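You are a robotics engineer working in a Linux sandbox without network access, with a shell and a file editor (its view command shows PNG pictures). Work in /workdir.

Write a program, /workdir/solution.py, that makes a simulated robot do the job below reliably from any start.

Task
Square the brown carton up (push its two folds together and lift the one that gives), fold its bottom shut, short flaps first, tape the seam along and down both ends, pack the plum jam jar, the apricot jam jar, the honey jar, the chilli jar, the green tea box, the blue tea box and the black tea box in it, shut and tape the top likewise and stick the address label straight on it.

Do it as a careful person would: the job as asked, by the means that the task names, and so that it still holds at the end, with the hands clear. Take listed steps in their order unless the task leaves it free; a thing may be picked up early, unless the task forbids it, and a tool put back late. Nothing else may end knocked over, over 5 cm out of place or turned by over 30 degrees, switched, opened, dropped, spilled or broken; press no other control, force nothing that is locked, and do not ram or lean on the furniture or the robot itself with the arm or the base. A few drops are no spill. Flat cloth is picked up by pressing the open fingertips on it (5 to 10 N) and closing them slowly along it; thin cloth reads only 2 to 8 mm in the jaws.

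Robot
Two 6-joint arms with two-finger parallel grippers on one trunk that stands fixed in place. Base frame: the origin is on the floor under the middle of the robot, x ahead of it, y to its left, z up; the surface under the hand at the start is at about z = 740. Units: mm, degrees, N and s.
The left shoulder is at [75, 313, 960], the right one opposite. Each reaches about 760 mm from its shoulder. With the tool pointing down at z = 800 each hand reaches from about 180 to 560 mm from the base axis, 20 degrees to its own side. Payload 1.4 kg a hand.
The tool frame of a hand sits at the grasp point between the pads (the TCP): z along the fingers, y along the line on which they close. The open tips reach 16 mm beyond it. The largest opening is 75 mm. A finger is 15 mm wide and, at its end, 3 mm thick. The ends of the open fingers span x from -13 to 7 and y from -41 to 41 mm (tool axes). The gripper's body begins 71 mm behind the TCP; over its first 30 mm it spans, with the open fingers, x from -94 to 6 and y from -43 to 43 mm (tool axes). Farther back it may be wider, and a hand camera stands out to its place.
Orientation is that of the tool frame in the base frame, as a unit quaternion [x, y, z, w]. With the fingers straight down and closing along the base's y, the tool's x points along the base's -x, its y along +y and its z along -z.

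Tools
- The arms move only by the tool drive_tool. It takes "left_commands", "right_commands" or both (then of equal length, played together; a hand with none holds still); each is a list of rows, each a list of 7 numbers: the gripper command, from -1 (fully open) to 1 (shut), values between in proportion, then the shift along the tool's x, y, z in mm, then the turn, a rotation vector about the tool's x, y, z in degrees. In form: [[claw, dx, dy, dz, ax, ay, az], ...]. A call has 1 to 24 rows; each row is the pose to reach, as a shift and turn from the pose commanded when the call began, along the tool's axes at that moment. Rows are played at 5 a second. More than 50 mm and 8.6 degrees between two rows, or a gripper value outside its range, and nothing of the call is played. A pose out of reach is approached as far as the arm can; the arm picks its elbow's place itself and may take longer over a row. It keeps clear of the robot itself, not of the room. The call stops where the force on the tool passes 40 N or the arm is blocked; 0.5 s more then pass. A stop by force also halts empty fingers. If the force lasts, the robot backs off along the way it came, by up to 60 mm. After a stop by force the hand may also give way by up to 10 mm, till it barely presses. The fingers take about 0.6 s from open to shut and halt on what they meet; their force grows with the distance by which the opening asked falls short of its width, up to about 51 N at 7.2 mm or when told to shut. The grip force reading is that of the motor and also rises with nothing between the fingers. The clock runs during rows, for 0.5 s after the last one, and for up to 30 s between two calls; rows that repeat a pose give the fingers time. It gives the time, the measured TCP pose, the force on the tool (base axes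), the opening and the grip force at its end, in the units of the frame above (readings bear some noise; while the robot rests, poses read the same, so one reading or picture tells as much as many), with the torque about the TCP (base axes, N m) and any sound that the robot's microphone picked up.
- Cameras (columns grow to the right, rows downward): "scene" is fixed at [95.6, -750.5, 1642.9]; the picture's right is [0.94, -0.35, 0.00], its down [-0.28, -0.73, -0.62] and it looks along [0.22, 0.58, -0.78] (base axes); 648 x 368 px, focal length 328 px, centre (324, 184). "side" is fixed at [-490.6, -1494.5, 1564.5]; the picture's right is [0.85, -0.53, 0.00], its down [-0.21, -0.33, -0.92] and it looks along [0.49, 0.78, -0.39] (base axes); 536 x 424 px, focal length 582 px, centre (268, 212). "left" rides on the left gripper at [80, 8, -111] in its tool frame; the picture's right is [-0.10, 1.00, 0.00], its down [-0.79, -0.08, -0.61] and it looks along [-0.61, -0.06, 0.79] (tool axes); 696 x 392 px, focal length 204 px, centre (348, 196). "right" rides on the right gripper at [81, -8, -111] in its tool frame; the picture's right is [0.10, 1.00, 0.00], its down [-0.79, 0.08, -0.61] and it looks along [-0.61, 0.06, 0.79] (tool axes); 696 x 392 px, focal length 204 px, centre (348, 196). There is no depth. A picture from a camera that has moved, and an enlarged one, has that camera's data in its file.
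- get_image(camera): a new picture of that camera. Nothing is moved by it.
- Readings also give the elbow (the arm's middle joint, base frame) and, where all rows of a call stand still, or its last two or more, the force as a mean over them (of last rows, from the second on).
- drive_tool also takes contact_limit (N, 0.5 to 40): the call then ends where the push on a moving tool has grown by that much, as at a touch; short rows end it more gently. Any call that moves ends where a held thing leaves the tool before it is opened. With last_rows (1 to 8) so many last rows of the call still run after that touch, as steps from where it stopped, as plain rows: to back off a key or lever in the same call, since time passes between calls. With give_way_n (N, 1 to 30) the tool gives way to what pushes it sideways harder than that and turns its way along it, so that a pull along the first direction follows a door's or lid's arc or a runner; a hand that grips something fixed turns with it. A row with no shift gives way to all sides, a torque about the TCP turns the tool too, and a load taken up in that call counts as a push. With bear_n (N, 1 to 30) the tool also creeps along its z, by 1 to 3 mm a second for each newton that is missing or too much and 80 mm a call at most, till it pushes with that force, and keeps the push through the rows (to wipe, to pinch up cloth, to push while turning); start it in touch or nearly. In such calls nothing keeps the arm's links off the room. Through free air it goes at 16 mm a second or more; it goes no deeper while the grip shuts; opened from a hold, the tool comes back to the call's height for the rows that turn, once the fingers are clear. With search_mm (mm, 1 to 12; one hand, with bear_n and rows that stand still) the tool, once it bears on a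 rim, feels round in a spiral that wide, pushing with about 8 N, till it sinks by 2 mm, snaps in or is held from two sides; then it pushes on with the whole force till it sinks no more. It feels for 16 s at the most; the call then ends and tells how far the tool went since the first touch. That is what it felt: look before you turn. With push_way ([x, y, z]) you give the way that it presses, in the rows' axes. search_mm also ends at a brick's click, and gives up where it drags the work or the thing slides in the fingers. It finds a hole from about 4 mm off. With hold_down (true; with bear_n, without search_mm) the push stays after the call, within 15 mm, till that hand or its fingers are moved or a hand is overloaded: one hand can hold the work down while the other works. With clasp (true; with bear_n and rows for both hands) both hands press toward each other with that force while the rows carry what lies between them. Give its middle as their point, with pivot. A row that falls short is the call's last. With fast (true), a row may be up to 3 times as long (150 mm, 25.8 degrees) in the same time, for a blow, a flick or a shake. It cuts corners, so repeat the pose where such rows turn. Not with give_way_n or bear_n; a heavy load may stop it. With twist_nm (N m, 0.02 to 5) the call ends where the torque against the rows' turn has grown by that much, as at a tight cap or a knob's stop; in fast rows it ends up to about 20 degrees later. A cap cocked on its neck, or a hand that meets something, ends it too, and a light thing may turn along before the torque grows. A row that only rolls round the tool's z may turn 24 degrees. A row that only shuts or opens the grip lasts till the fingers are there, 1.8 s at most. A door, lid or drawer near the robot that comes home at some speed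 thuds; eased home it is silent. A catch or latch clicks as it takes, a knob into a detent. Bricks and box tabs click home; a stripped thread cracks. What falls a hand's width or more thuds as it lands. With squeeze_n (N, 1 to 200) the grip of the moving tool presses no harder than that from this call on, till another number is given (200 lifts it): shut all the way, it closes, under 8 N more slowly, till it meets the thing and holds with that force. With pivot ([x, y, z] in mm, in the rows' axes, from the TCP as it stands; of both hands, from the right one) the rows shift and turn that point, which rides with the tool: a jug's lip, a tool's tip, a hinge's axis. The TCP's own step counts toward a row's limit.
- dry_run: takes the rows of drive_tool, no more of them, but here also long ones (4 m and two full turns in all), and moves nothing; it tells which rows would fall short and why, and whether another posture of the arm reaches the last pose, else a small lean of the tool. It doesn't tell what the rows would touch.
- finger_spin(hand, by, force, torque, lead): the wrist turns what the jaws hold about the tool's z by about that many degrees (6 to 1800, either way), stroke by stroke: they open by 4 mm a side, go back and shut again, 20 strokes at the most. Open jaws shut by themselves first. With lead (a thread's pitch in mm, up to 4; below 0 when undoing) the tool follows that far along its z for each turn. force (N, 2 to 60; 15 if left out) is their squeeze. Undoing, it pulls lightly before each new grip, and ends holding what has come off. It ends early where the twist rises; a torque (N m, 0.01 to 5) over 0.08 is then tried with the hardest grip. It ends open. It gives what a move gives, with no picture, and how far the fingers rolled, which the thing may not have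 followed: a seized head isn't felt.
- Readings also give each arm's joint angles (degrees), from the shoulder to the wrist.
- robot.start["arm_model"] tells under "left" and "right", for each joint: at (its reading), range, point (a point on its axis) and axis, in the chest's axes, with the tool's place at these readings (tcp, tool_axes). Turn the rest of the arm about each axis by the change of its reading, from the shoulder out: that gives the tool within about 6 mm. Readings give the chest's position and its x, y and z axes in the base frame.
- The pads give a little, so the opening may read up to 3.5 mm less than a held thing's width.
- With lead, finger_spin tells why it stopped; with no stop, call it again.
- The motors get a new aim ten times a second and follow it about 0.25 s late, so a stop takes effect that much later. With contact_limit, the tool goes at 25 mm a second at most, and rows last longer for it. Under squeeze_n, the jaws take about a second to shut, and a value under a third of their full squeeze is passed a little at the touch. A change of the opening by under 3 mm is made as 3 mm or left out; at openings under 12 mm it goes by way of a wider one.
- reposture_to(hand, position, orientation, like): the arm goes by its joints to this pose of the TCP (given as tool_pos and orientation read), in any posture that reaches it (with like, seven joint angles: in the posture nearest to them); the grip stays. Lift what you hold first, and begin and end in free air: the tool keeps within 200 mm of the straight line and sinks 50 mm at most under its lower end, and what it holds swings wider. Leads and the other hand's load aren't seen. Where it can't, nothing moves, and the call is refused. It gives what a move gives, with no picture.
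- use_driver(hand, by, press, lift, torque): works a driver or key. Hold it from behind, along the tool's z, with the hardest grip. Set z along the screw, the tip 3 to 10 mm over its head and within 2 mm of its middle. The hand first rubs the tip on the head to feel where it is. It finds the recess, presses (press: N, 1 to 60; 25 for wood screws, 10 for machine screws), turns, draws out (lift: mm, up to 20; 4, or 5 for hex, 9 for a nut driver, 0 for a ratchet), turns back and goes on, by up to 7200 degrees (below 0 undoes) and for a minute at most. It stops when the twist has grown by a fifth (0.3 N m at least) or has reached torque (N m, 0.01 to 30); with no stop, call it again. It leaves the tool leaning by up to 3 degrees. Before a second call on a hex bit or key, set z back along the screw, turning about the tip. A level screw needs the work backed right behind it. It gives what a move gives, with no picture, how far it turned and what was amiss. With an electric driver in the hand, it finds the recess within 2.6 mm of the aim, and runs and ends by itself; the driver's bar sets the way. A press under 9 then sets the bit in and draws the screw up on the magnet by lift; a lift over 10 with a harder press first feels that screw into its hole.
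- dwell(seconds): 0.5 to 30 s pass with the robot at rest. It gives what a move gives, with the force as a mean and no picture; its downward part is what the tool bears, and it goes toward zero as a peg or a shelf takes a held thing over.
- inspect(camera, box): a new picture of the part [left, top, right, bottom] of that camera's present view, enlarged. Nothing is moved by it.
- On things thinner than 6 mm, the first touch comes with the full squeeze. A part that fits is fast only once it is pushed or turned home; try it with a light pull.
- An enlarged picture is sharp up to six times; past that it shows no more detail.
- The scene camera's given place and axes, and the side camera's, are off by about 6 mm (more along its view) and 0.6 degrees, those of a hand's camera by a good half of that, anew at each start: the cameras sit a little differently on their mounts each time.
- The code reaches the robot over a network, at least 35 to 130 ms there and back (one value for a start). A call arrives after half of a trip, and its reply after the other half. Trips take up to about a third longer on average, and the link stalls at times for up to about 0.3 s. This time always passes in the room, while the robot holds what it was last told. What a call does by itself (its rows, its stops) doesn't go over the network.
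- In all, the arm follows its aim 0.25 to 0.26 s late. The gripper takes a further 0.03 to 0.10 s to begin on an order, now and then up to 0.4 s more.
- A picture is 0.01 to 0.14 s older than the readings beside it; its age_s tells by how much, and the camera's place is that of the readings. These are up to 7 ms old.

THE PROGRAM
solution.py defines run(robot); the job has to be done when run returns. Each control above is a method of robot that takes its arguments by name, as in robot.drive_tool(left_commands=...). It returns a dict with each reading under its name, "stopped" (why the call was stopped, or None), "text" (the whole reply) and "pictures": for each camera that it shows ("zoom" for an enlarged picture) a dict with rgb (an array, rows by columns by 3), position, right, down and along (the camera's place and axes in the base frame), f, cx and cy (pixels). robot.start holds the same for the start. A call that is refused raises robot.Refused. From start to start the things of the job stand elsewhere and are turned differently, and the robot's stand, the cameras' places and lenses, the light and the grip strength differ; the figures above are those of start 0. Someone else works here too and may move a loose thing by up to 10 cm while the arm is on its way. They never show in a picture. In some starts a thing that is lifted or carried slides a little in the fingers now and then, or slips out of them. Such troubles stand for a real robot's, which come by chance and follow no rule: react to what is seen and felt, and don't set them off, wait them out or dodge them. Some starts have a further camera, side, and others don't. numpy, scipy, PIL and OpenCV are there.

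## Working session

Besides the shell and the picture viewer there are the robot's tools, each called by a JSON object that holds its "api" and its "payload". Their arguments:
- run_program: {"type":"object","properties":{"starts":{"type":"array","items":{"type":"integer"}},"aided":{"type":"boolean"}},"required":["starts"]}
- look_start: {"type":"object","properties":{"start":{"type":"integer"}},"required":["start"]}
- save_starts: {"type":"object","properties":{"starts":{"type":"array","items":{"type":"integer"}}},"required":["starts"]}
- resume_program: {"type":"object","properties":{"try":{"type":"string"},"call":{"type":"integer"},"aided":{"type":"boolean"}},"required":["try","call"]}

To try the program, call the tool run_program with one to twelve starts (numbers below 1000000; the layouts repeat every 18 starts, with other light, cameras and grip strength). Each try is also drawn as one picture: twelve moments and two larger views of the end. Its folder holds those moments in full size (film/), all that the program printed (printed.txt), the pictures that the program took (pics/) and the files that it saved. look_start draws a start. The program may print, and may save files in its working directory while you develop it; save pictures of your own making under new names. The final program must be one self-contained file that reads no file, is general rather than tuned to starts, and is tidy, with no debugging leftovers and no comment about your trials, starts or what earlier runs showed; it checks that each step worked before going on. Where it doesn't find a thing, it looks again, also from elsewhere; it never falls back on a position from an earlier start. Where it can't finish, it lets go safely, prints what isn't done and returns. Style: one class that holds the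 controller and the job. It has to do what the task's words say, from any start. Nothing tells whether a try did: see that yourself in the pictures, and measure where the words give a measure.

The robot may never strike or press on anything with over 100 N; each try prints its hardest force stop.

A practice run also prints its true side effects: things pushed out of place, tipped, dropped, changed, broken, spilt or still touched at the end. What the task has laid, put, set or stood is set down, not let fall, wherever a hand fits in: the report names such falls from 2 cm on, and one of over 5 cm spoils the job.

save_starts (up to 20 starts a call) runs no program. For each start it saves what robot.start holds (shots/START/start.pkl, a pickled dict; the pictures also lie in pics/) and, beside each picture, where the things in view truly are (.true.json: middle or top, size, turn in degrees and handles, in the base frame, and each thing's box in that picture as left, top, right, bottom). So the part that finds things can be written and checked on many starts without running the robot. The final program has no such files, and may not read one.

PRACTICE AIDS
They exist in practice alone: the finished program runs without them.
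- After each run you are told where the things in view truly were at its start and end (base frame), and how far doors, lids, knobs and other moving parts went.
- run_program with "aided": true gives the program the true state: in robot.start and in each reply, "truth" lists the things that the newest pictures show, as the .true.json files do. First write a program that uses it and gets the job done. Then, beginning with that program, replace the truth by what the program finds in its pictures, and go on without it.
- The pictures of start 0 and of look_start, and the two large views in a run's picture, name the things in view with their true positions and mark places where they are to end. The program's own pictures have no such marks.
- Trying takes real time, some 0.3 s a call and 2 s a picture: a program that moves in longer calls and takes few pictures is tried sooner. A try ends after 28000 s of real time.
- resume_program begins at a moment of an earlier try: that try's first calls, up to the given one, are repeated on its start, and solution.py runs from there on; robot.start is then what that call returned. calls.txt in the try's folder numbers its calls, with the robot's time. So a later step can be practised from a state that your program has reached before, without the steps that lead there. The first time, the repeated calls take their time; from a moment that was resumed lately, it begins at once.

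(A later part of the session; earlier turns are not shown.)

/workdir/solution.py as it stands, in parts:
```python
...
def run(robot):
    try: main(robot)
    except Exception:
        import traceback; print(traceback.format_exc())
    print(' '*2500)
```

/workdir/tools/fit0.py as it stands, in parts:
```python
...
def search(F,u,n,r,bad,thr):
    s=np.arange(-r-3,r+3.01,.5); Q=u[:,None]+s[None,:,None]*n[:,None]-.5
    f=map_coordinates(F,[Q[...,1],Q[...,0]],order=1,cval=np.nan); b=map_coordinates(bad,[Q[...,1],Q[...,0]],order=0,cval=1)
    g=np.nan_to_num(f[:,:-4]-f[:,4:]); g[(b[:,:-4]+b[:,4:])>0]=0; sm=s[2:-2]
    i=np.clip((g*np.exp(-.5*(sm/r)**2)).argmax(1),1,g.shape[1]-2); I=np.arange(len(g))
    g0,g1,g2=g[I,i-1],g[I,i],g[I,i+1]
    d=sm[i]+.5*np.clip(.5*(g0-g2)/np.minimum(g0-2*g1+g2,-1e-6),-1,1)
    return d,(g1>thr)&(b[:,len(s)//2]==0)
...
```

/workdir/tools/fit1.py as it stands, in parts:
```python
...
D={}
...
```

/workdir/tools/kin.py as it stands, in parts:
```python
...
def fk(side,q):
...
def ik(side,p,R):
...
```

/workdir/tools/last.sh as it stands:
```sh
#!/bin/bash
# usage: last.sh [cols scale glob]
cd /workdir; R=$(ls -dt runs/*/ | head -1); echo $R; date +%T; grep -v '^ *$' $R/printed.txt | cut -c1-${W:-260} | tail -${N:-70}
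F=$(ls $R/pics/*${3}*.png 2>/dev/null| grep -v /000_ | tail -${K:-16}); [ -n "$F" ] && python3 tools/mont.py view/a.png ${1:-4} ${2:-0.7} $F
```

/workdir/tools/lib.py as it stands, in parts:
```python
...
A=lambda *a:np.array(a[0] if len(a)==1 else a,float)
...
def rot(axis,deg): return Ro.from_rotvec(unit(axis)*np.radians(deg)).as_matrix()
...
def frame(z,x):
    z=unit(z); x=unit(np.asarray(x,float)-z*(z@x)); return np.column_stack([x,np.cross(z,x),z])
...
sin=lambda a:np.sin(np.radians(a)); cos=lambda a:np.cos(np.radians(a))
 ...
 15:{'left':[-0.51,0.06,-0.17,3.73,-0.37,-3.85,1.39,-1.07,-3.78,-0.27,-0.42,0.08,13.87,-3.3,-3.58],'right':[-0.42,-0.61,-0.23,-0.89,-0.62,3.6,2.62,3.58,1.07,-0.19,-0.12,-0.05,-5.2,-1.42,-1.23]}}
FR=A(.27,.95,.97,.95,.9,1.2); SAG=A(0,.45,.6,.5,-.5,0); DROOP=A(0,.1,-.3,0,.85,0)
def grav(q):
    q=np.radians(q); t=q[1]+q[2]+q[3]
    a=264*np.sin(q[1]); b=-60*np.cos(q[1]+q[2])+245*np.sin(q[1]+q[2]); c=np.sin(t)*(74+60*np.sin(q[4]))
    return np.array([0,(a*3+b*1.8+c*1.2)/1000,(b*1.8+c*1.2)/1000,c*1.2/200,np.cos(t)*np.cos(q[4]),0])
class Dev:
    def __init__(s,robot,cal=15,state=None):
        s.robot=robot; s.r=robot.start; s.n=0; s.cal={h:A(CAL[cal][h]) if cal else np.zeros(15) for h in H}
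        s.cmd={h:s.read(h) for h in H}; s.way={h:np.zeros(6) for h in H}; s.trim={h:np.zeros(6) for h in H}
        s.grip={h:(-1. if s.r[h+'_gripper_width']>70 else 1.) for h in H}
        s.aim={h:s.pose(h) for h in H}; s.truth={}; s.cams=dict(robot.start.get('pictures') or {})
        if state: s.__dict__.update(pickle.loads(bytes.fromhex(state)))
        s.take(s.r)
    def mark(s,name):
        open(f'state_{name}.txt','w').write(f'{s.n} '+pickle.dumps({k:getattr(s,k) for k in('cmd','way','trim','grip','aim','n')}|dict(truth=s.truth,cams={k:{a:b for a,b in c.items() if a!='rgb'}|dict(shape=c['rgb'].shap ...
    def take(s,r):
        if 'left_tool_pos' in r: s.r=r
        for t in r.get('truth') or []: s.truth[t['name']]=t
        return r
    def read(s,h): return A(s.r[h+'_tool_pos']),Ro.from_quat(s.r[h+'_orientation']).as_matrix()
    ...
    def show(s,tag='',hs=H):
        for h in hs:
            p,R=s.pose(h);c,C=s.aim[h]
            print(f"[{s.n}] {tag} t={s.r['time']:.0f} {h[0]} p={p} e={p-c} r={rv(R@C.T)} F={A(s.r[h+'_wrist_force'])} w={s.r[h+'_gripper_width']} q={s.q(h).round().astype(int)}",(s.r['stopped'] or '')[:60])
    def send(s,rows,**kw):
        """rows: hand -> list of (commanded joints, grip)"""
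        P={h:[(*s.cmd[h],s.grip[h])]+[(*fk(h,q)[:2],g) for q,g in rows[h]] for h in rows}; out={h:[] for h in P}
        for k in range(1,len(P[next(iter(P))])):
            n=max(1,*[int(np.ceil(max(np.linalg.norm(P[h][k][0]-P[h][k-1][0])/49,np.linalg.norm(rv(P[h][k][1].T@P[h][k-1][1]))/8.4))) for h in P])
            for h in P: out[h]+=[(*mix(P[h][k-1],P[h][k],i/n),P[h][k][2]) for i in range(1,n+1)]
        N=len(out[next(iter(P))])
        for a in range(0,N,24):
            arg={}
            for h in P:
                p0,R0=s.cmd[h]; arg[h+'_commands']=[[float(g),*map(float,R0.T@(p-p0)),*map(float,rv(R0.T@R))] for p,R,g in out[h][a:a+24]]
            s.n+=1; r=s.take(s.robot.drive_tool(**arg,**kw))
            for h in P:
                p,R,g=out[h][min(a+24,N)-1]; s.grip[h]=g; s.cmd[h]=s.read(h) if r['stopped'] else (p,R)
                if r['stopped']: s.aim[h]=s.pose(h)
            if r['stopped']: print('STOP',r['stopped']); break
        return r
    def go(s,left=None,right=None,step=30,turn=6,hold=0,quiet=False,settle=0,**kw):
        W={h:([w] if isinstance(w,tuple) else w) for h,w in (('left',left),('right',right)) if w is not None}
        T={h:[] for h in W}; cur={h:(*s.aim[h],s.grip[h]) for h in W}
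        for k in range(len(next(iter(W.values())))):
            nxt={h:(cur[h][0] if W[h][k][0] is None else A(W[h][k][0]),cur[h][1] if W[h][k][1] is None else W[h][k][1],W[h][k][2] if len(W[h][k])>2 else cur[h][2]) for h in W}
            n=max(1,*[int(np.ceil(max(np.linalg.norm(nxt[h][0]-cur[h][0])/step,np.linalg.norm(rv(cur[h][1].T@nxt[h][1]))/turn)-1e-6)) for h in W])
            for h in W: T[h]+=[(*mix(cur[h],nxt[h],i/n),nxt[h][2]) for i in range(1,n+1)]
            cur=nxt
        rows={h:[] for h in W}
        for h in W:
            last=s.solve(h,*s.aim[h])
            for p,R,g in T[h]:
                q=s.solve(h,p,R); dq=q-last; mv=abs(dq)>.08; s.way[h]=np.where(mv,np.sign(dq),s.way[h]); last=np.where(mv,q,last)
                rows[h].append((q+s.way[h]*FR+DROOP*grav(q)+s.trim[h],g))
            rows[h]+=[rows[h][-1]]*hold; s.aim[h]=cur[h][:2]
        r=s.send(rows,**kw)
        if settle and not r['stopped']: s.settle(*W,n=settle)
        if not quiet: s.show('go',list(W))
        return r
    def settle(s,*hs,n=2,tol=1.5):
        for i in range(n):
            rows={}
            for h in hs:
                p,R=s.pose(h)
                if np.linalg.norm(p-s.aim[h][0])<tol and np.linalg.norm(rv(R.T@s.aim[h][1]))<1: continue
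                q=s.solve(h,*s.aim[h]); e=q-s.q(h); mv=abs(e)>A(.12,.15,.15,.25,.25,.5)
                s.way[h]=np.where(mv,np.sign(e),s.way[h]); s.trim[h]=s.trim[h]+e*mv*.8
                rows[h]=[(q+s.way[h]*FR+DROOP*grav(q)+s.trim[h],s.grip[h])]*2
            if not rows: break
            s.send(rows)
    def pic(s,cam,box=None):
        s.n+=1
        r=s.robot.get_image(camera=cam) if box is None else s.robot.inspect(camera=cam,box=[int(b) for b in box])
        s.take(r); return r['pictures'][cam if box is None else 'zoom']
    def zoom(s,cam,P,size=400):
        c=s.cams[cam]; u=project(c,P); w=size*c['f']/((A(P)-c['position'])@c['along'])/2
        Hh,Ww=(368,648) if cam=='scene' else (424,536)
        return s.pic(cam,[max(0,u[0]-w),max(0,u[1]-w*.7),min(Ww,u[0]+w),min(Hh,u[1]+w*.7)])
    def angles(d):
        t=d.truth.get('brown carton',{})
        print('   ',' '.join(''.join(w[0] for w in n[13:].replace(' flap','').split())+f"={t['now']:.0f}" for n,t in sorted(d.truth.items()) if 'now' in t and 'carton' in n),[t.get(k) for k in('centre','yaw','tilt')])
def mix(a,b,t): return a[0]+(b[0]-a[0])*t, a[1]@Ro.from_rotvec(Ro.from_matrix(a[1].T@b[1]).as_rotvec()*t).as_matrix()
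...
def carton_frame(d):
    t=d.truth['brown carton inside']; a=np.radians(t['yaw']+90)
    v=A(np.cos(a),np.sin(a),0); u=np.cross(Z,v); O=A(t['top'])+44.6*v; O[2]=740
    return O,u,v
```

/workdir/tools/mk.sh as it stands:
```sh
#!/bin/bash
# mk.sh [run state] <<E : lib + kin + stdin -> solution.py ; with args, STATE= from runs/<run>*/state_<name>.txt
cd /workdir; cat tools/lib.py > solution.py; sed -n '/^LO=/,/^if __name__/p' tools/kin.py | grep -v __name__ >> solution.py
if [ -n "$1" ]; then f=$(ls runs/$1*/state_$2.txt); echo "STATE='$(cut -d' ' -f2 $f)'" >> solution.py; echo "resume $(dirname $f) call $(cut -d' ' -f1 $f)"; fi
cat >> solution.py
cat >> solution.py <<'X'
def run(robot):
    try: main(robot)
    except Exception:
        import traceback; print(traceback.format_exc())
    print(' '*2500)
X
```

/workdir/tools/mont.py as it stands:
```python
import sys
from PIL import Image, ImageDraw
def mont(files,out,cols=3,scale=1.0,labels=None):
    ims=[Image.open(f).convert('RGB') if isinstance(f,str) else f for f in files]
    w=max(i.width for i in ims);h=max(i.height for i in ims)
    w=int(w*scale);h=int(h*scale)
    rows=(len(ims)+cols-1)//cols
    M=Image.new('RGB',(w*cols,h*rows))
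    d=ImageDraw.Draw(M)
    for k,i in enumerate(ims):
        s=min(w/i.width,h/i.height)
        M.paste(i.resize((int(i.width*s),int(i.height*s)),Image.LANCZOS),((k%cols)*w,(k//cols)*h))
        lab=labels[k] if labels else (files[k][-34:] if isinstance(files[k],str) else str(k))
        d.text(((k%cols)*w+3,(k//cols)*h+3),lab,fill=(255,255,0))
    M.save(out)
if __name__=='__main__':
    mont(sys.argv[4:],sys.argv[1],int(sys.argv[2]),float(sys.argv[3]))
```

```bash
cd /workdir
python3 - <<'E'
s=open('/workdir/tools/lib.py').read()
s=s.replace("FR=A(.27,.95,.97,.95,.9,1.2)","FR=A(.34,.88,.82,.75,.8,.7)").replace("DROOP=A(0,.1,-.3,0,.85,0)","DROOP=A(0,0,-.3,-.2,.5,0)")
s=s.replace("        rows={h:[] for h in W}\n        for h in W:\n            last=","        rows={h:[] for h in W}\n        for h in W:\n            if not keep: s.trim[h]=np.zeros(6)\n            last=").replace("settle=0,**kw","settle=0,keep=False,**kw")
s=s.replace("tol=1.5","tol=2.5").replace("A(.12,.15,.15,.25,.25,.5)","A(.15,.25,.25,.3,.3,.5)")
s+='''def tip(p,R,g=1):
    K=A([[x,y,16] for x in(-6,7) for y in(-3,3)])@R.T
    return (p-16*R[:,2]+Z*(16*R[2,2]-K[:,2].min()),R,g)
'''
open('/workdir/tools/lib.py','w').write(s)
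E
cat > /tmp/sq.py <<'E'
def square(d):
    robot=d.robot; O,u,v=carton_frame(d)
    P=lambda a,b,c:O+a*u+b*v+c*Z
    RL=rot(v,-35)@rot(u,-5)@frame(-Z,-v); RR=rot(v,20)@rot(u,-25)@frame(-Z,-v)
    def look(tag,z=0):
        d.zoom('scene',P(-100,0,80),650) if z else d.pic('scene'); print(tag,end=''); d.angles()
    d.go(left=tip(P(135,-15,150),RL),right=tip(P(-305,-25,150),RR),quiet=True)
    d.go(left=tip(P(132,-15,15),RL),right=tip(P(-300,-25,15),RR),settle=1,quiet=True)
    d.go(left=tip(P(132,-15,-8),RL),right=tip(P(-300,-25,-2),RR),step=5)
    d.go(left=tip(P(112,-15,-8),RL),right=tip(P(-265,-25,2),RR),step=5)
    d.go(right=[tip(P(120-378*cos(a),-25,385*sin(a)),RR) for a in(4,8,12,16,20,24)],step=12); look('tilted',1)
    if d.truth['brown carton']['tilt']<10: return
    for a in(80,50,20):
        d.go(left=tip(P(a,-15,-4),RL),step=8); look(f'in {a}',1)
    R2=rot(v,-60)@frame(-Z,-v)
    d.go(left=tip(P(-10,-15,4),R2),step=8);look('lean',1)
    arc=lambda a,u0=-240,r=160:tip(P(u0-r*cos(a),-20,r*sin(a)),RR)
    d.go(right=[arc(a) for a in range(90,146,5)],step=12); look('top',1); d.n+=1;d.take(robot.dwell(seconds=15))
    d.go(right=[arc(a) for a in range(140,69,-10)],step=20,quiet=True); look('rest',1)
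    d.go(left=[tip(P(40,-15,30),R2),tip(P(60,-15,230),RL)],right=[tip(P(-330,-20,200),RR)]*2,quiet=True)
    look('clear'); d.mark('sq'); return True
E
(cat /tmp/sq.py; cat <<'E'
def main(robot):
    d=Dev(robot)
    if not square(d): return
    def look(tag,z=0):
        d.zoom('scene',P(-50,0,80),550) if z else d.pic('scene'); print(tag,end=''); d.angles()
    def dwell(t): d.n+=1;d.take(robot.dwell(seconds=t))
    O,u,v=carton_frame(d);P=lambda a,b,c:O+a*u+b*v+c*Z
    R=rot(v,-30)@rot(u,-20)@frame(-Z,-v)
    d.go(left=[tip(P(60,0,200),R),tip(P(60,0,162),R)],step=15)
    RF=rot(Z,25)@rot(u,-65)@frame(-Z,-v)
    f=lambda a,r=60:tip(P(-120+r*sin(a),-47-r*cos(a),90),RF)
    d.go(right=[tip(P(-190,-130,220),RF),f(-30)])
    for top,hold in((90,0),(90,20),(120,0),(140,0),(140,15)):
        d.go(right=[f(a) for a in range(-10,top+1,10)],step=15); look(f'at {top}',1)
        if hold: dwell(hold)
        d.go(right=[f(a,65) for a in range(top,-21,-10)],step=20,quiet=True); look('   rest')
    d.mark('flap')
E
) | tools/mk.sh
```

```text
(no output)
```

{"api": "run_program", "payload": {"starts": [15], "aided": true}}

```text
start 15: the program ran to its end; ended at 123 s after 46 calls; force stops 1, the hardest at 44 N; side effects: none; picture: runs/014_start15/film.png
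truly, at the start (base frame, mm): brown carton middle [463.0, 70.0, 742.0], turned -90.0 degrees; plum jam jar middle [343.0, 237.0, 771.0], turned -158.0 degrees; brown carton inside top [418.0, 70.0, 828.0], turned -90.0 degrees; apricot jam jar middle [340.0, 377.0, 771.0], turned 73.0 degrees; honey jar middle [478.0, 342.0, 771.0], turned -95.0 degrees; chilli jar middle [429.0, 412.0, 771.0], turned 163.0 degrees; green tea box middle [541.0, 331.0, 774.0], turned 80.0 degrees; blue tea box middle [631.0, 294.0, 774.0], turned 121.0 degrees; black tea box middle [644.0, 83.0, 774.0], turned -38.0 degrees; address label middle [513.0, -455.0, 815.0], turned -90.0 degrees; brown carton back bottom flap middle [369.0, -100.0, 752.0], turned to 0.0 degrees (shut 90.0, open 0.0); brown carton front bottom flap middle [369.0, 70.0, 742.0], turned to 0.0 degrees (shut 90.0, open 0.0); brown carton right bottom flap middle [373.0, -135.0, 745.0], turned to -0.0 degrees (shut 90.0, open 0.0); brown carton left bottom flap middle [373.0, 105.0, 749.0], turned to 0.0 degrees (shut 90.0, open 0.0); brown carton back wall middle [463.0, -100.0, 752.0], turned to 178.0 degrees (shut 90.0, open 0.0); brown carton right wall middle [463.0, -135.0, 745.0], turned to 2.0 degrees (shut 90.0, open 0.0)
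truly, at the end (base frame, mm): brown carton middle [460.0, 5.0, 742.0], turned -87.0 degrees; plum jam jar middle [343.0, 237.0, 771.0], turned -158.0 degrees; brown carton inside top [415.0, 3.0, 829.0], turned -87.0 degrees; apricot jam jar middle [340.0, 377.0, 771.0], turned 73.0 degrees; honey jar middle [478.0, 342.0, 771.0], turned -95.0 degrees; chilli jar middle [429.0, 412.0, 771.0], turned 163.0 degrees; green tea box middle [541.0, 331.0, 774.0], turned 80.0 degrees; blue tea box middle [631.0, 294.0, 774.0], turned 121.0 degrees; black tea box middle [645.0, 83.0, 774.0], turned -37.0 degrees; address label middle [513.0, -455.0, 815.0], turned -90.0 degrees; brown carton back bottom flap middle [374.0, -169.0, 751.0], turned to 0.4 degrees (shut 90.0, open 0.0); brown carton right bottom flap middle [380.0, -204.0, 745.0], turned to -0.1 degrees (shut 90.0, open 0.0); brown carton back wall middle [468.0, -165.0, 752.0], turned to 178.0 degrees (shut 90.0, open 0.0); brown carton left wall middle [458.0, 40.0, 749.0], turned to 2.0 degrees (shut 90.0, open 0.0); brown carton left bottom flap middle [368.0, 36.0, 748.0], turned to 0.4 degrees (shut 90.0, open 0.0); brown carton left top flap middle [548.0, 44.0, 748.0], turned to 0.4 degrees (shut 90.0, open 0.0)
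truly, parts that move: brown carton back bottom flap turns from 90 (shut) to 0 (open) degrees: 0 at the start, 0 to 0.4 on the way, 0.4 at the end; brown carton front bottom flap turns from 90 (shut) to 0 (open) degrees: 0 at the start, -0.1 to 0 on the way, -0 at the end; brown carton right bottom flap turns from 90 (shut) to 0 (open) degrees: -0 at the start, -0.1 to -0 on the way, -0.1 at the end; brown carton left bottom flap turns from 90 (shut) to 0 (open) degrees: 0 at the start, 0 to 0.4 on the way, 0.4 at the end; brown carton back wall turns from 90 (shut) to 0 (open) degrees: 178 at the start, 177.9 to 178 on the way, 178 at the end; brown carton right wall turns from 90 (shut) to 0 (open) degrees: 2 at the start, 2 to 2.1 on the way, 2 at the end; brown carton left wall turns from 90 (shut) to 0 (open) degrees: 2 at the start, 2 to 2.1 on the way, 2 at the end; brown carton left top flap turns from 90 (shut) to 0 (open) degrees: 0 at the start, 0 to 0.4 on the way, 0.4 at the end
```

```bash
cd /workdir; W=130 tools/last.sh 4 0.5 zoom
```

```text
runs/014_start15/
09:17:57
[4] go t=7 l p=[445.8 209.4 748.9] e=[-0.4 -1.7  1.6] r=[-0.3 -0.1  0.2] F=[1.  1.8 3.3] w=0.0 q=[ -1  47 101  23  55   6] 
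[4] go t=7 r p=[ 429.4 -235.6  756.2] e=[-1.5 -0.6  0.8] r=[-0.2  0.1 -0.1] F=[ 0.3 -0.5  2.2] w=0.0 q=[  2  32 125  -3  73   7] 
[5] go t=9 l p=[447.  206.1 749.8] e=[ 0.8 15.   2.5] r=[1.2 0.3 1.5] F=[-0.2  6.6  4.9] w=0.0 q=[  0  46 101  22  57   8] 
[5] go t=9 r p=[ 428.4 -214.   756.5] e=[ -2.4 -14.   -2.9] r=[-2.6  0.7 -1.2] F=[-2.4 -4.6  3.5] w=0.0 q=[  7  32 125  -2  78  11
[6] go t=13 r p=[ 437.  -181.2  912.1] e=[  6.2 -21.   -1.9] r=[-3.9 -1.1 -2.2] F=[ 0.1 -5.8 -0.2] w=0.0 q=[ 13  13 109  29  83  1
tilted    bb=0 bw=178 fb=0 lb=0 lt=0 lw=2 rb=-0 rw=2 [[469.0, 89.0, 787.0], -89.0, 22]
[8] go t=15 l p=[446.9 201.8 750.8] e=[ 0.7 42.7 -0.4] r=[6.7 0.9 2.9] F=[-0.9 13.7  8.3] w=0.0 q=[  2  44 102  22  63  12] 
in 80    bb=0 bw=178 fb=0 lb=0 lt=0 lw=2 rb=-0 rw=2 [[469.0, 88.0, 787.0], -89.0, 22]
[10] go t=16 l p=[447.1 197.4 750.3] e=[ 0.9 68.3 -0.9] r=[11.4  1.7  4.3] F=[-5.9 21.9 15.1] w=0.0 q=[  5  44 101  23  68  15] 
in 50    bb=0 bw=178 fb=0 lb=0 lt=0 lw=2 rb=-0 rw=2 [[469.0, 87.0, 787.0], -89.0, 22]
[12] go t=17 l p=[451.5 185.7 750.6] e=[ 5.3 86.6 -0.7] r=[15.2  1.4  5. ] F=[-5.2 25.6 18.4] w=0.0 q=[  8  44 100  23  72  19] 
in 20    bb=0 bw=178 fb=0 lb=0 lt=0 lw=2 rb=-0 rw=2 [[472.0, 78.0, 787.0], -90.0, 22]
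STOP stopped in row 5 (left hand): the force on the tool passed its limit at 44 N (the readings are from after the stop); the comm
[14] go t=19 l p=[455.5 186.8 750.9] e=[0. 0. 0.] r=[0. 0. 0.] F=[2.5 1.5 1.7] w=0.0 q=[ 4 46 98 24 63 18] stopped in row 5 (left 
lean    bb=0 bw=178 fb=0 lb=0 lt=0 lw=2 rb=-0 rw=2 [[475.0, 66.0, 784.0], -90.0, 21]
[16] go t=24 r p=[444.3 -85.  824.9] e=[  8.5 -41.1 -24.3] r=[-6.6  0.5 -3. ] F=[-1.6 -1.8  0.5] w=0.0 q=[ 27  30 106  17  92  29]
top    bb=0 bw=178 fb=0 lb=0 lt=0 lw=2 rb=0 rw=2 [[475.0, 57.0, 742.0], -90.0, 0]
rest    bb=0 bw=178 fb=-0 ft=-0 lb=0 lt=0 lw=2 rb=0 rw=2 [[475.0, 57.0, 742.0], -90.0, 0]
clear    bb=0 bw=178 fb=-0 ft=-0 lb=0 lt=0 lw=2 rb=-0 rw=2 [[460.0, 5.0, 742.0], -87.0, 0]
[23] go t=49 l p=[442.9  66.8 914.5] e=[-7.6 -5.7 -4.1] r=[ 1.8  0.2 -0.1] F=[0.2 0.5 1.2] w=0.0 q=[ 24  18 103  23  76  39] 
[24] go t=52 r p=[ 343.5 -197.1  814.7] e=[-12.3 -40.6 -28.4] r=[-8.1  4.4 -3. ] F=[ 1.4 -1.4  0.8] w=0.0 q=[ 20   7 169 -53  89 -
[25] go t=55 r p=[ 415.2 -103.3  825.1] e=[ 12.3 -39.4 -18. ] r=[-6.  -0.6 -3.4] F=[-2.1 -0.1  1.5] w=0.0 q=[ 33  22 148 -52 101  
at 90    bb=0 bw=178 fb=-0 ft=-0 lb=0 lt=0 lw=2 rb=-0 rw=2 [[460.0, 5.0, 742.0], -87.0, 0]
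   rest    bb=0 bw=178 fb=-0 ft=-0 lb=0 lt=0 lw=2 rb=-0 rw=2 [[460.0, 5.0, 742.0], -87.0, 0]
[29] go t=61 r p=[ 414.2 -103.7  824.2] e=[ 11.3 -39.8 -18.9] r=[-5.7 -0.7 -3.1] F=[-1.5 -0.3  1.1] w=0.0 q=[ 33  22 149 -53 100  
at 90    bb=0 bw=178 fb=-0 ft=-0 lb=0 lt=0 lw=2 rb=-0 rw=2 [[460.0, 5.0, 742.0], -87.0, 0]
   rest    bb=0 bw=178 fb=-0 ft=-0 lb=0 lt=0 lw=2 rb=-0 rw=2 [[460.0, 5.0, 742.0], -87.0, 0]
[34] go t=88 r p=[ 443.4 -110.8  826.8] e=[ 10.1 -40.4 -16.3] r=[-5.7 -0.6 -3.4] F=[-2.1 -1.   0.4] w=0.0 q=[ 29  24 143 -50  97  
at 120    bb=0 bt=0 bw=178 fb=-0 ft=-0 lb=0 lt=0 lw=2 rb=-0 rt=-0 rw=2 [[460.0, 5.0, 742.0], -87.0, 0]
   rest    bb=0 bt=0 bw=178 fb=-0 ft=-0 lb=0 lt=0 lw=2 rb=-0 rt=-0 rw=2 [[460.0, 5.0, 742.0], -87.0, 0]
[38] go t=95 r p=[ 459.7 -125.2  827.3] e=[  9.7 -42.4 -15.8] r=[-6.3 -0.5 -3.5] F=[-2.2 -0.8  0.6] w=0.0 q=[ 26  25 141 -48  94  
at 140    bb=0 bt=0 bw=178 fb=-0 ft=-0 lb=0 lt=0 lw=2 rb=-0 rt=-0 rw=2 [[460.0, 5.0, 742.0], -87.0, 0]
   rest    bb=0 bt=0 bw=178 fb=-0 ft=-0 lb=0 lt=0 lw=2 rb=-0 rt=-0 rw=2 [[460.0, 5.0, 742.0], -87.0, 0]
[42] go t=103 r p=[ 459.4 -125.6  826.2] e=[  9.4 -42.8 -16.9] r=[-6.  -0.5 -3.5] F=[-1.5 -0.3  1.3] w=0.0 q=[ 25  25 141 -49  94 
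at 140    bb=0 bt=0 bw=178 fb=-0 ft=-0 lb=0 lt=0 lw=2 rb=-0 rt=-0 rw=2 [[460.0, 5.0, 742.0], -87.0, 0]
   rest    bb=0 bt=0 bw=178 fb=-0 ft=-0 lb=0 lt=0 lw=2 rb=-0 rt=-0 rw=2 [[460.0, 5.0, 742.0], -87.0, 0]
```

View /workdir/view/a.png

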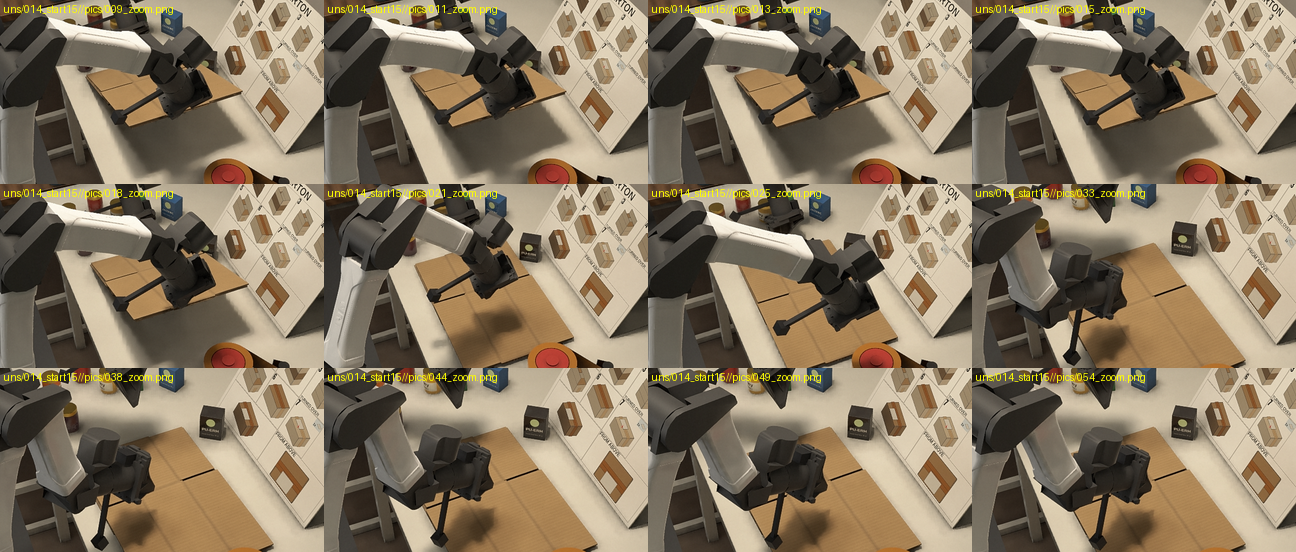

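```bash
cd /workdir
python3 - <<'E'
s=open('/workdir/tools/lib.py').read()
s=s.replace("if r['stopped']: print('STOP',r['stopped']); break","if r['stopped']: s.show('STOP'); raise RuntimeError(r['stopped'])")
open('/workdir/tools/lib.py','w').write(s)
s=open('/tmp/sq.py').read()
a=s.index("    for a in(80,50,20)");b=s.index("    arc=")
s=s[:a]+'''    for a in(-190,-165,-140,-115):
        d.go(right=tip(P(a,-25,165),RR),step=8); look(f'in {a}')
    assert d.truth['brown carton']['tilt']<6
    R2=rot(v,-60)@frame(-Z,-v)
    d.go(left=tip(P(122,-15,15),RL),step=8)
    d.go(left=[tip(P(60,-15,12),RL),tip(P(-5,-15,8),R2)],right=[tip(P(-185,-20,160),RR),tip(P(-245,-20,160),RR)],step=10);look('lean',1)
'''+s[b:]
open('/tmp/sq.py','w').write(s)
s=open('/workdir/solution.py').read()
open('/tmp/m.py','w').write(s[s.index('def main'):s.index('def run(')])
E
cat /tmp/sq.py /tmp/m.py | tools/mk.sh
```

```text
(no output)
```

{"api": "run_program", "payload": {"starts": [15], "aided": true}}

```text
start 15: the program ran to its end; ended at 19 s after 15 calls; force stops 0; side effects: parcel is still touched; parcel left is still touched; parcel right is still touched; picture: runs/015_start15/film.png
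truly, at the start (base frame, mm): brown carton middle [463.0, 70.0, 742.0], turned -90.0 degrees; plum jam jar middle [343.0, 237.0, 771.0], turned -158.0 degrees; brown carton inside top [418.0, 70.0, 828.0], turned -90.0 degrees; apricot jam jar middle [340.0, 377.0, 771.0], turned 73.0 degrees; honey jar middle [478.0, 342.0, 771.0], turned -95.0 degrees; chilli jar middle [429.0, 412.0, 771.0], turned 163.0 degrees; green tea box middle [541.0, 331.0, 774.0], turned 80.0 degrees; blue tea box middle [631.0, 294.0, 774.0], turned 121.0 degrees; black tea box middle [644.0, 83.0, 774.0], turned -38.0 degrees; address label middle [513.0, -455.0, 815.0], turned -90.0 degrees; brown carton back bottom flap middle [369.0, -100.0, 752.0], turned to 0.0 degrees (shut 90.0, open 0.0); brown carton front bottom flap middle [369.0, 70.0, 742.0], turned to 0.0 degrees (shut 90.0, open 0.0); brown carton right bottom flap middle [373.0, -135.0, 745.0], turned to -0.0 degrees (shut 90.0, open 0.0); brown carton left bottom flap middle [373.0, 105.0, 749.0], turned to 0.0 degrees (shut 90.0, open 0.0); brown carton back wall middle [463.0, -100.0, 752.0], turned to 178.0 degrees (shut 90.0, open 0.0); brown carton right wall middle [463.0, -135.0, 745.0], turned to 2.0 degrees (shut 90.0, open 0.0)
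truly, at the end (base frame, mm): brown carton middle [483.0, 90.0, 795.0], turned -84.0 degrees; plum jam jar middle [343.0, 237.0, 771.0], turned -158.0 degrees; brown carton inside top [434.0, 124.0, 873.0], turned -84.0 degrees; apricot jam jar middle [340.0, 377.0, 771.0], turned 73.0 degrees; honey jar middle [478.0, 342.0, 771.0], turned -95.0 degrees; chilli jar middle [429.0, 412.0, 771.0], turned 163.0 degrees; green tea box middle [541.0, 331.0, 774.0], turned 80.0 degrees; blue tea box middle [631.0, 294.0, 774.0], turned 121.0 degrees; black tea box middle [653.0, 87.0, 774.0], turned -46.0 degrees; address label middle [513.0, -455.0, 815.0], turned -90.0 degrees; brown carton left wall middle [479.0, 124.0, 786.0], turned to 2.1 degrees (shut 90.0, open 0.0); brown carton right wall middle [503.0, -91.0, 890.0], turned to 2.1 degrees (shut 90.0, open 0.0); brown carton right bottom flap middle [414.0, -101.0, 890.0], turned to -0.0 degrees (shut 90.0, open 0.0); brown carton left bottom flap middle [390.0, 114.0, 786.0], turned to 0.0 degrees (shut 90.0, open 0.0); brown carton back wall middle [499.0, -56.0, 881.0], turned to 177.9 degrees (shut 90.0, open 0.0); brown carton back bottom flap middle [406.0, -67.0, 881.0], turned to 0.0 degrees (shut 90.0, open 0.0)
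truly, parts that move: brown carton back bottom flap turns from 90 (shut) to 0 (open) degrees: 0 at the start, 0 to 0 on the way, 0 at the end; brown carton front bottom flap turns from 90 (shut) to 0 (open) degrees: 0 at the start, 0 to 0 on the way, 0 at the end; brown carton right bottom flap turns from 90 (shut) to 0 (open) degrees: -0 at the start, -0 to -0 on the way, -0 at the end; brown carton left bottom flap turns from 90 (shut) to 0 (open) degrees: 0 at the start, 0 to 0 on the way, 0 at the end; brown carton back wall turns from 90 (shut) to 0 (open) degrees: 178 at the start, 177.9 to 178 on the way, 177.9 at the end; brown carton right wall turns from 90 (shut) to 0 (open) degrees: 2 at the start, 2 to 2.1 on the way, 2.1 at the end; brown carton left wall turns from 90 (shut) to 0 (open) degrees: 2 at the start, 2 to 2.1 on the way, 2.1 at the end; brown carton left top flap turns from 90 (shut) to 0 (open) degrees: 0 at the start, 0 to 0 on the way, 0 at the end
```

```bash
cd /workdir; W=110 tools/last.sh 4 0.5 zoom
```

```text
runs/015_start15/
09:20:04
[4] go t=7 l p=[446.3 209.4 748.8] e=[ 0.1 -1.7  1.5] r=[-0.3 -0.2  0.1] F=[1.2 1.2 2.1] w=0.0 q=[ -1  47 101 
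[4] go t=7 r p=[ 429.5 -235.6  756.4] e=[-1.4 -0.6  1. ] r=[-0.1  0.1 -0.1] F=[ 0.3 -0.5  2.2] w=0.0 q=[  2  3
[5] go t=9 l p=[447.9 200.4 749.8] e=[1.7 9.3 2.5] r=[0.4 0.2 1.2] F=[1.6 4.6 3. ] w=0.0 q=[  0  46 101  22  5
[5] go t=9 r p=[ 429.5 -220.   756.6] e=[ -1.3 -20.   -2.8] r=[-3.5  0.6 -1.8] F=[-3.  -5.9  4.5] w=0.0 q=[  6
[6] go t=13 r p=[ 439.1 -187.   912.6] e=[  8.3 -26.7  -1.4] r=[-5.  -1.5 -3. ] F=[ 0.  -7.1  0.5] w=0.0 q=[ 1
tilted    bb=0 bw=178 fb=0 lb=0 lt=0 lw=2 rb=-0 rw=2 [[467.0, 82.0, 787.0], -88.0, 22]
[8] go t=14 r p=[ 447.  -177.8  926.3] e=[ 16.2 -52.9   3.9] r=[-9.5 -3.3 -5.8] F=[ -1.7 -13.2   3.7] w=0.0 q=
in -190    bb=0 bw=178 fb=0 lb=0 lt=0 lw=2 rb=-0 rw=2 [[472.0, 85.0, 791.0], -87.0, 25]
[10] go t=16 r p=[ 454.4 -173.5  929.9] e=[ 23.5 -73.5   7.4] r=[-12.9  -4.4  -8. ] F=[ -1.7 -16.7   5.7] w=0.
in -165    bb=0 bw=178 fb=0 lb=0 lt=0 lw=2 rb=-0 rw=2 [[475.0, 86.0, 793.0], -86.0, 25]
[12] go t=17 r p=[ 462.  -168.6  932.5] e=[ 31.2 -93.7  10.1] r=[-16.4  -6.  -10.1] F=[ -0.8 -19.8   7.3] w=0.
in -140    bb=0 bw=178 fb=0 lb=0 lt=0 lw=2 rb=-0 rw=2 [[479.0, 88.0, 793.0], -85.0, 26]
[14] go t=19 r p=[ 472.7 -161.8  939.9] e=[  41.9 -111.8   17.5] r=[-19.1  -8.3 -12.4] F=[  0.5 -23.4   9.5] w
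in -115    bb=0 bw=178 fb=0 lb=0 lt=0 lw=2 rb=-0 rw=2 [[483.0, 90.0, 795.0], -84.0, 27]
Traceback (most recent call last):
  File "solution.py", line 192, in run
    try: main(robot)
         ~~~~^^^^^^^
  File "solution.py", line 176, in main
    if not square(d): return
           ~~~~~~^^^
  File "solution.py", line 165, in square
    assert d.truth['brown carton']['tilt']<6
           ^^^^^^^^^^^^^^^^^^^^^^^^^^^^^^^^^
AssertionError
```

View /workdir/view/a.png

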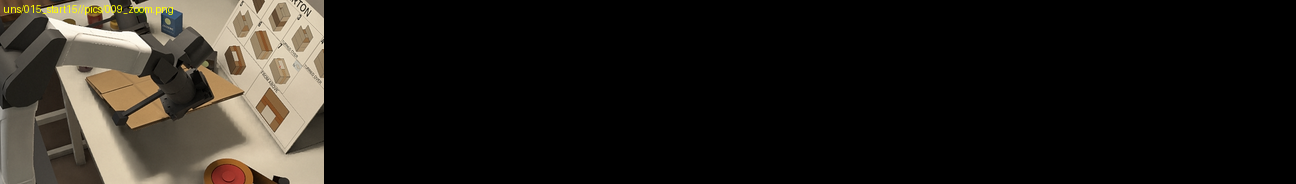

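```bash
cd /workdir
python3 - <<'E'
s=open('/tmp/sq.py').read()
s=s.replace("RR=rot(v,20)@","RR=rot(v,8)@")
a=s.index("    d.go(left=tip(P(112");b=s.index("    assert")
s=s[:a]+'''    d.go(right=tip(P(-245,-25,6),RR),step=6); d.show('',['left']); look('pushed')
    for h in(15,25,40,70):
        d.go(right=tip(P(-120-np.sqrt(170**2-h*h)+45,-25,h),RR),step=6); look(f'up {h}',h==40)
    assert d.truth['brown carton']['tilt']<6
    RR=rot(v,20)@rot(u,-25)@frame(-Z,-v)
    d.go(right=[tip(P(-120-170*cos(a)+45-a*.3,-25,165*sin(a)),RR) for a in range(30,91,10)],step=12); look('sq')
'''+s[b:]
open('/tmp/sq.py','w').write(s)
E
cat /tmp/sq.py /tmp/m.py | tools/mk.sh
```

```text
(no output)
```

{"api": "run_program", "payload": {"starts": [15], "aided": true}}

```text
start 15: the program ran to its end; ended at 14 s after 14 calls; force stops 0; side effects: parcel is still touched; parcel back is still touched; picture: runs/016_start15/film.png
truly, at the start (base frame, mm): brown carton middle [463.0, 70.0, 742.0], turned -90.0 degrees; plum jam jar middle [343.0, 237.0, 771.0], turned -158.0 degrees; brown carton inside top [418.0, 70.0, 828.0], turned -90.0 degrees; apricot jam jar middle [340.0, 377.0, 771.0], turned 73.0 degrees; honey jar middle [478.0, 342.0, 771.0], turned -95.0 degrees; chilli jar middle [429.0, 412.0, 771.0], turned 163.0 degrees; green tea box middle [541.0, 331.0, 774.0], turned 80.0 degrees; blue tea box middle [631.0, 294.0, 774.0], turned 121.0 degrees; black tea box middle [644.0, 83.0, 774.0], turned -38.0 degrees; address label middle [513.0, -455.0, 815.0], turned -90.0 degrees; brown carton back bottom flap middle [369.0, -100.0, 752.0], turned to 0.0 degrees (shut 90.0, open 0.0); brown carton front bottom flap middle [369.0,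 70.0, 742.0], turned to 0.0 degrees (shut 90.0, open 0.0); brown carton right bottom flap middle [373.0, -135.0, 745.0], turned to -0.0 degrees (shut 90.0, open 0.0); brown carton left bottom flap middle [373.0, 105.0, 749.0], turned to 0.0 degrees (shut 90.0, open 0.0); brown carton back wall middle [463.0, -100.0, 752.0], turned to 178.0 degrees (shut 90.0, open 0.0); brown carton right wall middle [463.0, -135.0, 745.0], turned to 2.0 degrees (shut 90.0, open 0.0)
truly, at the end (base frame, mm): brown carton middle [464.0, 82.0, 759.0], turned -92.0 degrees; plum jam jar middle [343.0, 237.0, 771.0], turned -158.0 degrees; brown carton inside top [420.0, 96.0, 845.0], turned -92.0 degrees; apricot jam jar middle [340.0, 377.0, 771.0], turned 73.0 degrees; honey jar middle [478.0, 342.0, 771.0], turned -95.0 degrees; chilli jar middle [429.0, 412.0, 771.0], turned 163.0 degrees; green tea box middle [541.0, 331.0, 774.0], turned 80.0 degrees; blue tea box middle [631.0, 294.0, 774.0], turned 121.0 degrees; black tea box middle [644.0, 83.0, 774.0], turned -38.0 degrees; address label middle [513.0, -455.0, 815.0], turned -90.0 degrees; brown carton right wall middle [458.0, -120.0, 791.0], turned to 2.0 degrees (shut 90.0, open 0.0); brown carton left wall middle [465.0, 118.0, 761.0], turned to 2.0 degrees (shut 90.0, open 0.0); brown carton right bottom flap middle [368.0, -117.0, 791.0], turned to -0.0 degrees (shut 90.0, open 0.0); brown carton left bottom flap middle [376.0, 121.0, 761.0], turned to 0.0 degrees (shut 90.0, open 0.0); brown carton back wall middle [459.0, -84.0, 793.0], turned to 178.0 degrees (shut 90.0, open 0.0); red tape gun middle [477.0, -312.0, 769.0], turned 0.0 degrees
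truly, parts that move: brown carton back bottom flap turns from 90 (shut) to 0 (open) degrees: 0 at the start, 0 to 0 on the way, 0 at the end; brown carton front bottom flap turns from 90 (shut) to 0 (open) degrees: 0 at the start, 0 to 0 on the way, 0 at the end; brown carton right bottom flap turns from 90 (shut) to 0 (open) degrees: -0 at the start, -0 to -0 on the way, -0 at the end; brown carton left bottom flap turns from 90 (shut) to 0 (open) degrees: 0 at the start, 0 to 0 on the way, 0 at the end; brown carton back wall turns from 90 (shut) to 0 (open) degrees: 178 at the start, 178 to 178 on the way, 178 at the end; brown carton right wall turns from 90 (shut) to 0 (open) degrees: 2 at the start, 2 to 2 on the way, 2 at the end; brown carton left wall turns from 90 (shut) to 0 (open) degrees: 2 at the start, 2 to 2 on the way, 2 at the end
```

```bash
cd /workdir; W=110 tools/last.sh 4 0.5 zoom
```

```text
runs/016_start15/
09:23:01
[4] go t=7 l p=[446.8 209.7 749.3] e=[ 0.6 -1.4  2.1] r=[-0.1 -0.3 -0.1] F=[1.3 0.7 1.5] w=0.0 q=[ -1  47 101 
[4] go t=7 r p=[ 429.3 -232.9  756.5] e=[-1.5 -0.9  0.8] r=[-0.2 -0.  -0.1] F=[ 0.3 -0.4  2.2] w=0.0 q=[  8  3
[5] go t=9 r p=[ 427.8 -208.3  759.7] e=[ -3.  -31.3  -4. ] r=[-6.   0.8 -2.3] F=[-1.6 -6.9  1.8] w=0.0 q=[ 15
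[5]  t=9 l p=[447.9 209.8 748.7] e=[ 1.7 -1.4  1.4] r=[-0.1 -0.5 -0. ] F=[-0.3  2.   3.8] w=0.0 q=[ -1  47 101
pushed    bb=0 bw=178 fb=0 lb=0 lw=2 rb=-0 rw=2 [[466.0, 81.0, 742.0], -91.0, 0]
[7] go t=10 r p=[ 423.7 -207.7  762.3] e=[ -7.2 -31.4 -10.4] r=[-6.5  1.6 -2.3] F=[-0.7 -6.2 -2.4] w=0.0 q=[ 1
up 15    bb=0 bw=178 fb=0 lb=0 lw=2 rb=-0 rw=2 [[464.0, 81.0, 742.0], -92.0, 0]
[9] go t=11 r p=[ 421.9 -207.   772.1] e=[ -9.  -31.8 -10.6] r=[-6.5  2.  -2.2] F=[ 1.  -7.2 -1.3] w=0.0 q=[ 1
up 25    bb=0 bw=178 fb=0 lb=0 lw=2 rb=-0 rw=2 [[463.0, 81.0, 745.0], -92.0, 2]
[11] go t=12 r p=[ 422.3 -205.9  786.2] e=[ -8.6 -33.7 -11.5] r=[-6.8  2.1 -2.3] F=[-1.3 -7.2 -1.9] w=0.0 q=[ 
up 40    bb=0 bw=178 fb=0 lb=0 lw=2 rb=-0 rw=2 [[464.0, 81.0, 749.0], -92.0, 4]
[13] go t=14 r p=[ 424.2 -200.9  818.4] e=[ -6.6 -39.   -9.3] r=[-8.   1.9 -2.8] F=[ 0.4 -7.6 -0.3] w=0.0 q=[ 
up 70    bb=0 bw=178 fb=0 lb=0 lw=2 rb=-0 rw=2 [[464.0, 82.0, 759.0], -92.0, 8]
Traceback (most recent call last):
  File "solution.py", line 193, in run
    try: main(robot)
         ~~~~^^^^^^^
  File "solution.py", line 177, in main
    if not square(d): return
           ~~~~~~^^^
  File "solution.py", line 163, in square
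    assert d.truth['brown carton']['tilt']<6
           ^^^^^^^^^^^^^^^^^^^^^^^^^^^^^^^^^
AssertionError
```

```bash
cd /workdir; cat > /tmp/k.py <<'E'
import sys;sys.path.insert(0,'tools')
from kin import *
from lib import *
import re,glob
np.set_printoptions(precision=2,suppress=True,linewidth=200)
def jac(h,q):
    p,R,_=fk(h,q);J=np.zeros((6,6))
    for i in range(6):
        d=np.zeros(6);d[i]=.01;p1,R1,_=fk(h,q+d)
        J[:3,i]=(p1-p)/1000/np.radians(.01);J[3:,i]=Ro.from_matrix(R1@R.T).as_rotvec()/np.radians(.01)
    return J
T=[];D=[]
for f in('009','014','015'):
    for l in open(glob.glob(f'runs/{f}*/printed.txt')[0]):
        m=re.search(r' ([lr]) p=\[(.*?)\] e=\[(.*?)\] r=\[(.*?)\] F=\[(.*?)\].*q=\[(.*?)\]',l)
        if not m: continue
        h={'l':'left','r':'right'}[m[1]];p,e,r,F,q=[A([float(x) for x in g.split()]) for g in m.groups()[1:]]
        if np.linalg.norm(F)<12 or not e.any(): continue
        p0,R0,_=fk(h,q);qc=ik(h,p0-e,Ro.from_rotvec(-r,degrees=True).as_matrix()@R0)[0]
        J=jac(h,q);tau=J[:3].T@F+J[3:].T@np.cross(.008*R0[:,2],F);T.append(tau);D.append(q-qc);print(h[0],F,tau,q-qc)
T=A(T);D=np.radians(D);print((T*T).sum(0)/(T*D).sum(0))
E
python3 /tmp/k.py
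```

```text
r [-4.9 -7.2 10.3] [-2.25 -2.35  0.27  0.68  0.66 -0.19] [-1.58 -1.33  0.57  2.2   3.21 -0.7 ]
r [  0.8 -13.2   2.5] [-5.24 -0.76  0.09  0.42  2.24 -0.56] [-3.43  0.22 -0.65  1.3  11.29 -2.95]
r [ -2.  -19.8   6. ] [-7.67 -1.87  0.78  1.57  3.3  -0.87] [-5.54 -0.81 -0.49  2.63 17.08 -3.97]
l [-0.9 13.7  8.3] [-5.27 -2.82 -1.04  0.28  1.33 -0.36] [-3.72 -1.62 -0.12  4.44  6.26 -2.68]
l [-5.9 21.9 15.1] [-7.92 -4.09  0.16  1.73  2.11 -0.63] [-5.53 -2.57 -0.22  8.06 10.4  -4.45]
l [-5.2 25.6 18.4] [-9.47 -5.3  -0.27  1.85  2.63 -0.78] [-6.59 -3.3  -0.57 10.86 13.6  -6.19]
r [ -1.7 -13.2   3.7] [-4.99 -1.24  0.34  0.92  2.09 -0.55] [-3.46 -1.26 -0.26  1.42  9.88 -2.99]
r [ -1.7 -16.7   5.7] [-6.53 -2.03  0.08  1.09  2.73 -0.71] [-4.83 -1.57 -0.74  2.66 13.38 -4.07]
r [ -0.8 -19.8   7.3] [-8.   -2.72 -0.28  1.12  3.39 -0.86] [-6.04 -2.05 -0.57  3.2  17.13 -5.23]
r [  0.5 -23.4   9.5] [-9.92 -3.8  -0.84  1.13  4.18 -1.02] [-7.09 -2.67 -0.58  3.53 20.58 -6.15]
[ 80.44  89.61 344.98  15.25  11.47   9.5 ]
```

```bash
cd /workdir
python3 - <<'E'
s=open('/workdir/tools/lib.py').read()
s=s.replace("class Dev:",'''STIFF=A(80,80,80,11,10.5,10)
def push(h,q,F,at):
    p,R,_=fk(h,q); out=np.zeros(6)
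    if not np.any(F): return out
    for i in range(6):
        p1,R1,_=fk(h,q+np.eye(6)[i]*.01); out[i]=(p1+R1@at-p-R@at)@F/1000/np.radians(.01)
    return np.degrees(out/STIFF)
class Dev:''')
s=s.replace("s.truth={}; s.cams","s.F={h:np.zeros(3) for h in H}; s.at={h:A(0,0,16) for h in H}; s.mass={h:(0,np.zeros(3)) for h in H}; s.truth={}; s.cams")
s=s.replace("'aim','n')","'aim','n','F','at','mass')")
s=s.replace("cur={h:(*s.aim[h],s.grip[h]) for h in W}","cur={h:(*s.aim[h],s.grip[h],s.F[h]) for h in W}")
s=s.replace("W[h][k][2] if len(W[h][k])>2 else cur[h][2]) for h in W}","W[h][k][2] if len(W[h][k])>2 and W[h][k][2] is not None else cur[h][2],A(W[h][k][3]) if len(W[h][k])>3 else np.zeros(3)) for h in W}")
s=s.replace("/turn)-1e-6))","/turn,np.linalg.norm(nxt[h][3]-cur[h][3])/2)-1e-6))")
s=s.replace("(*mix(cur[h],nxt[h],i/n),nxt[h][2]) for i in range(1,n+1)]\n            cur","(*mix(cur[h],nxt[h],i/n),nxt[h][2],cur[h][3]+(nxt[h][3]-cur[h][3])*i/n) for i in range(1,n+1)]\n            cur")
s=s.replace("for p,R,g in T[h]:","for p,R,g,F in T[h]:").replace("rows[h].append((q+s.way[h]*FR+DROOP*grav(q)+s.trim[h],g))","s.F[h]=F; rows[h].append((s.ff(h,q),g))")
s=s.replace("[(q+s.way[h]*FR+DROOP*grav(q)+s.trim[h],s.grip[h])]*2","[(s.ff(h,q),s.grip[h])]*2")
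s=s.replace("    def settle(","    def ff(s,h,q): return q+s.way[h]*FR+DROOP*grav(q)+s.trim[h]+push(h,q,s.F[h],s.at[h])+push(h,q,Z*9.81*s.mass[h][0],s.mass[h][1])\n    def settle(")
s=s.replace("def tip(p,R,g=1):","def tip(p,R,g=1,F=(0,0,0)):").replace("K[:,2].min()),R,g)","K[:,2].min()),R,g,F)")
open('/workdir/tools/lib.py','w').write(s)
E
tools/mk.sh <<'E'
def main(robot):
    d=Dev(robot); O,u,v=carton_frame(d)
    P=lambda a,b,c:O+a*u+b*v+c*Z
    RL=rot(v,-35)@rot(u,-5)@frame(-Z,-v); RR=rot(v,5)@rot(u,-25)@frame(-Z,-v)
    def look(tag,z=0):
        d.zoom('scene',P(-100,0,80),650) if z else d.pic('scene'); print(tag,d.truth['brown carton back wall']['now'],end=''); d.angles()
    d.go(left=tip(P(135,-15,150),RL),right=tip(P(-305,-25,150),RR),quiet=True)
    d.go(left=tip(P(128,-15,15),RL),right=tip(P(-300,-25,15),RR),settle=1,quiet=True)
    d.go(left=tip(P(128,-15,-8),RL),right=tip(P(-300,-25,-2),RR),step=5)
    d.go(right=tip(P(-282,-25,4),RR,1,6*u),step=6); d.mark('c')
    for F in(8,12,16,20,24,28,32):
        d.go(right=tip(P(-282,-25,22),RR,1,F*u),step=6,hold=5); look(f'F {F}')
        if d.truth['brown carton back wall']['now']<176: break
    d.show(); d.mark('d')
    d.zoom('side',P(-285,0,20),120);d.zoom('left',P(120,0,0),50) if 0 else d.pic('left')
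E
```

```text
(no output)
```

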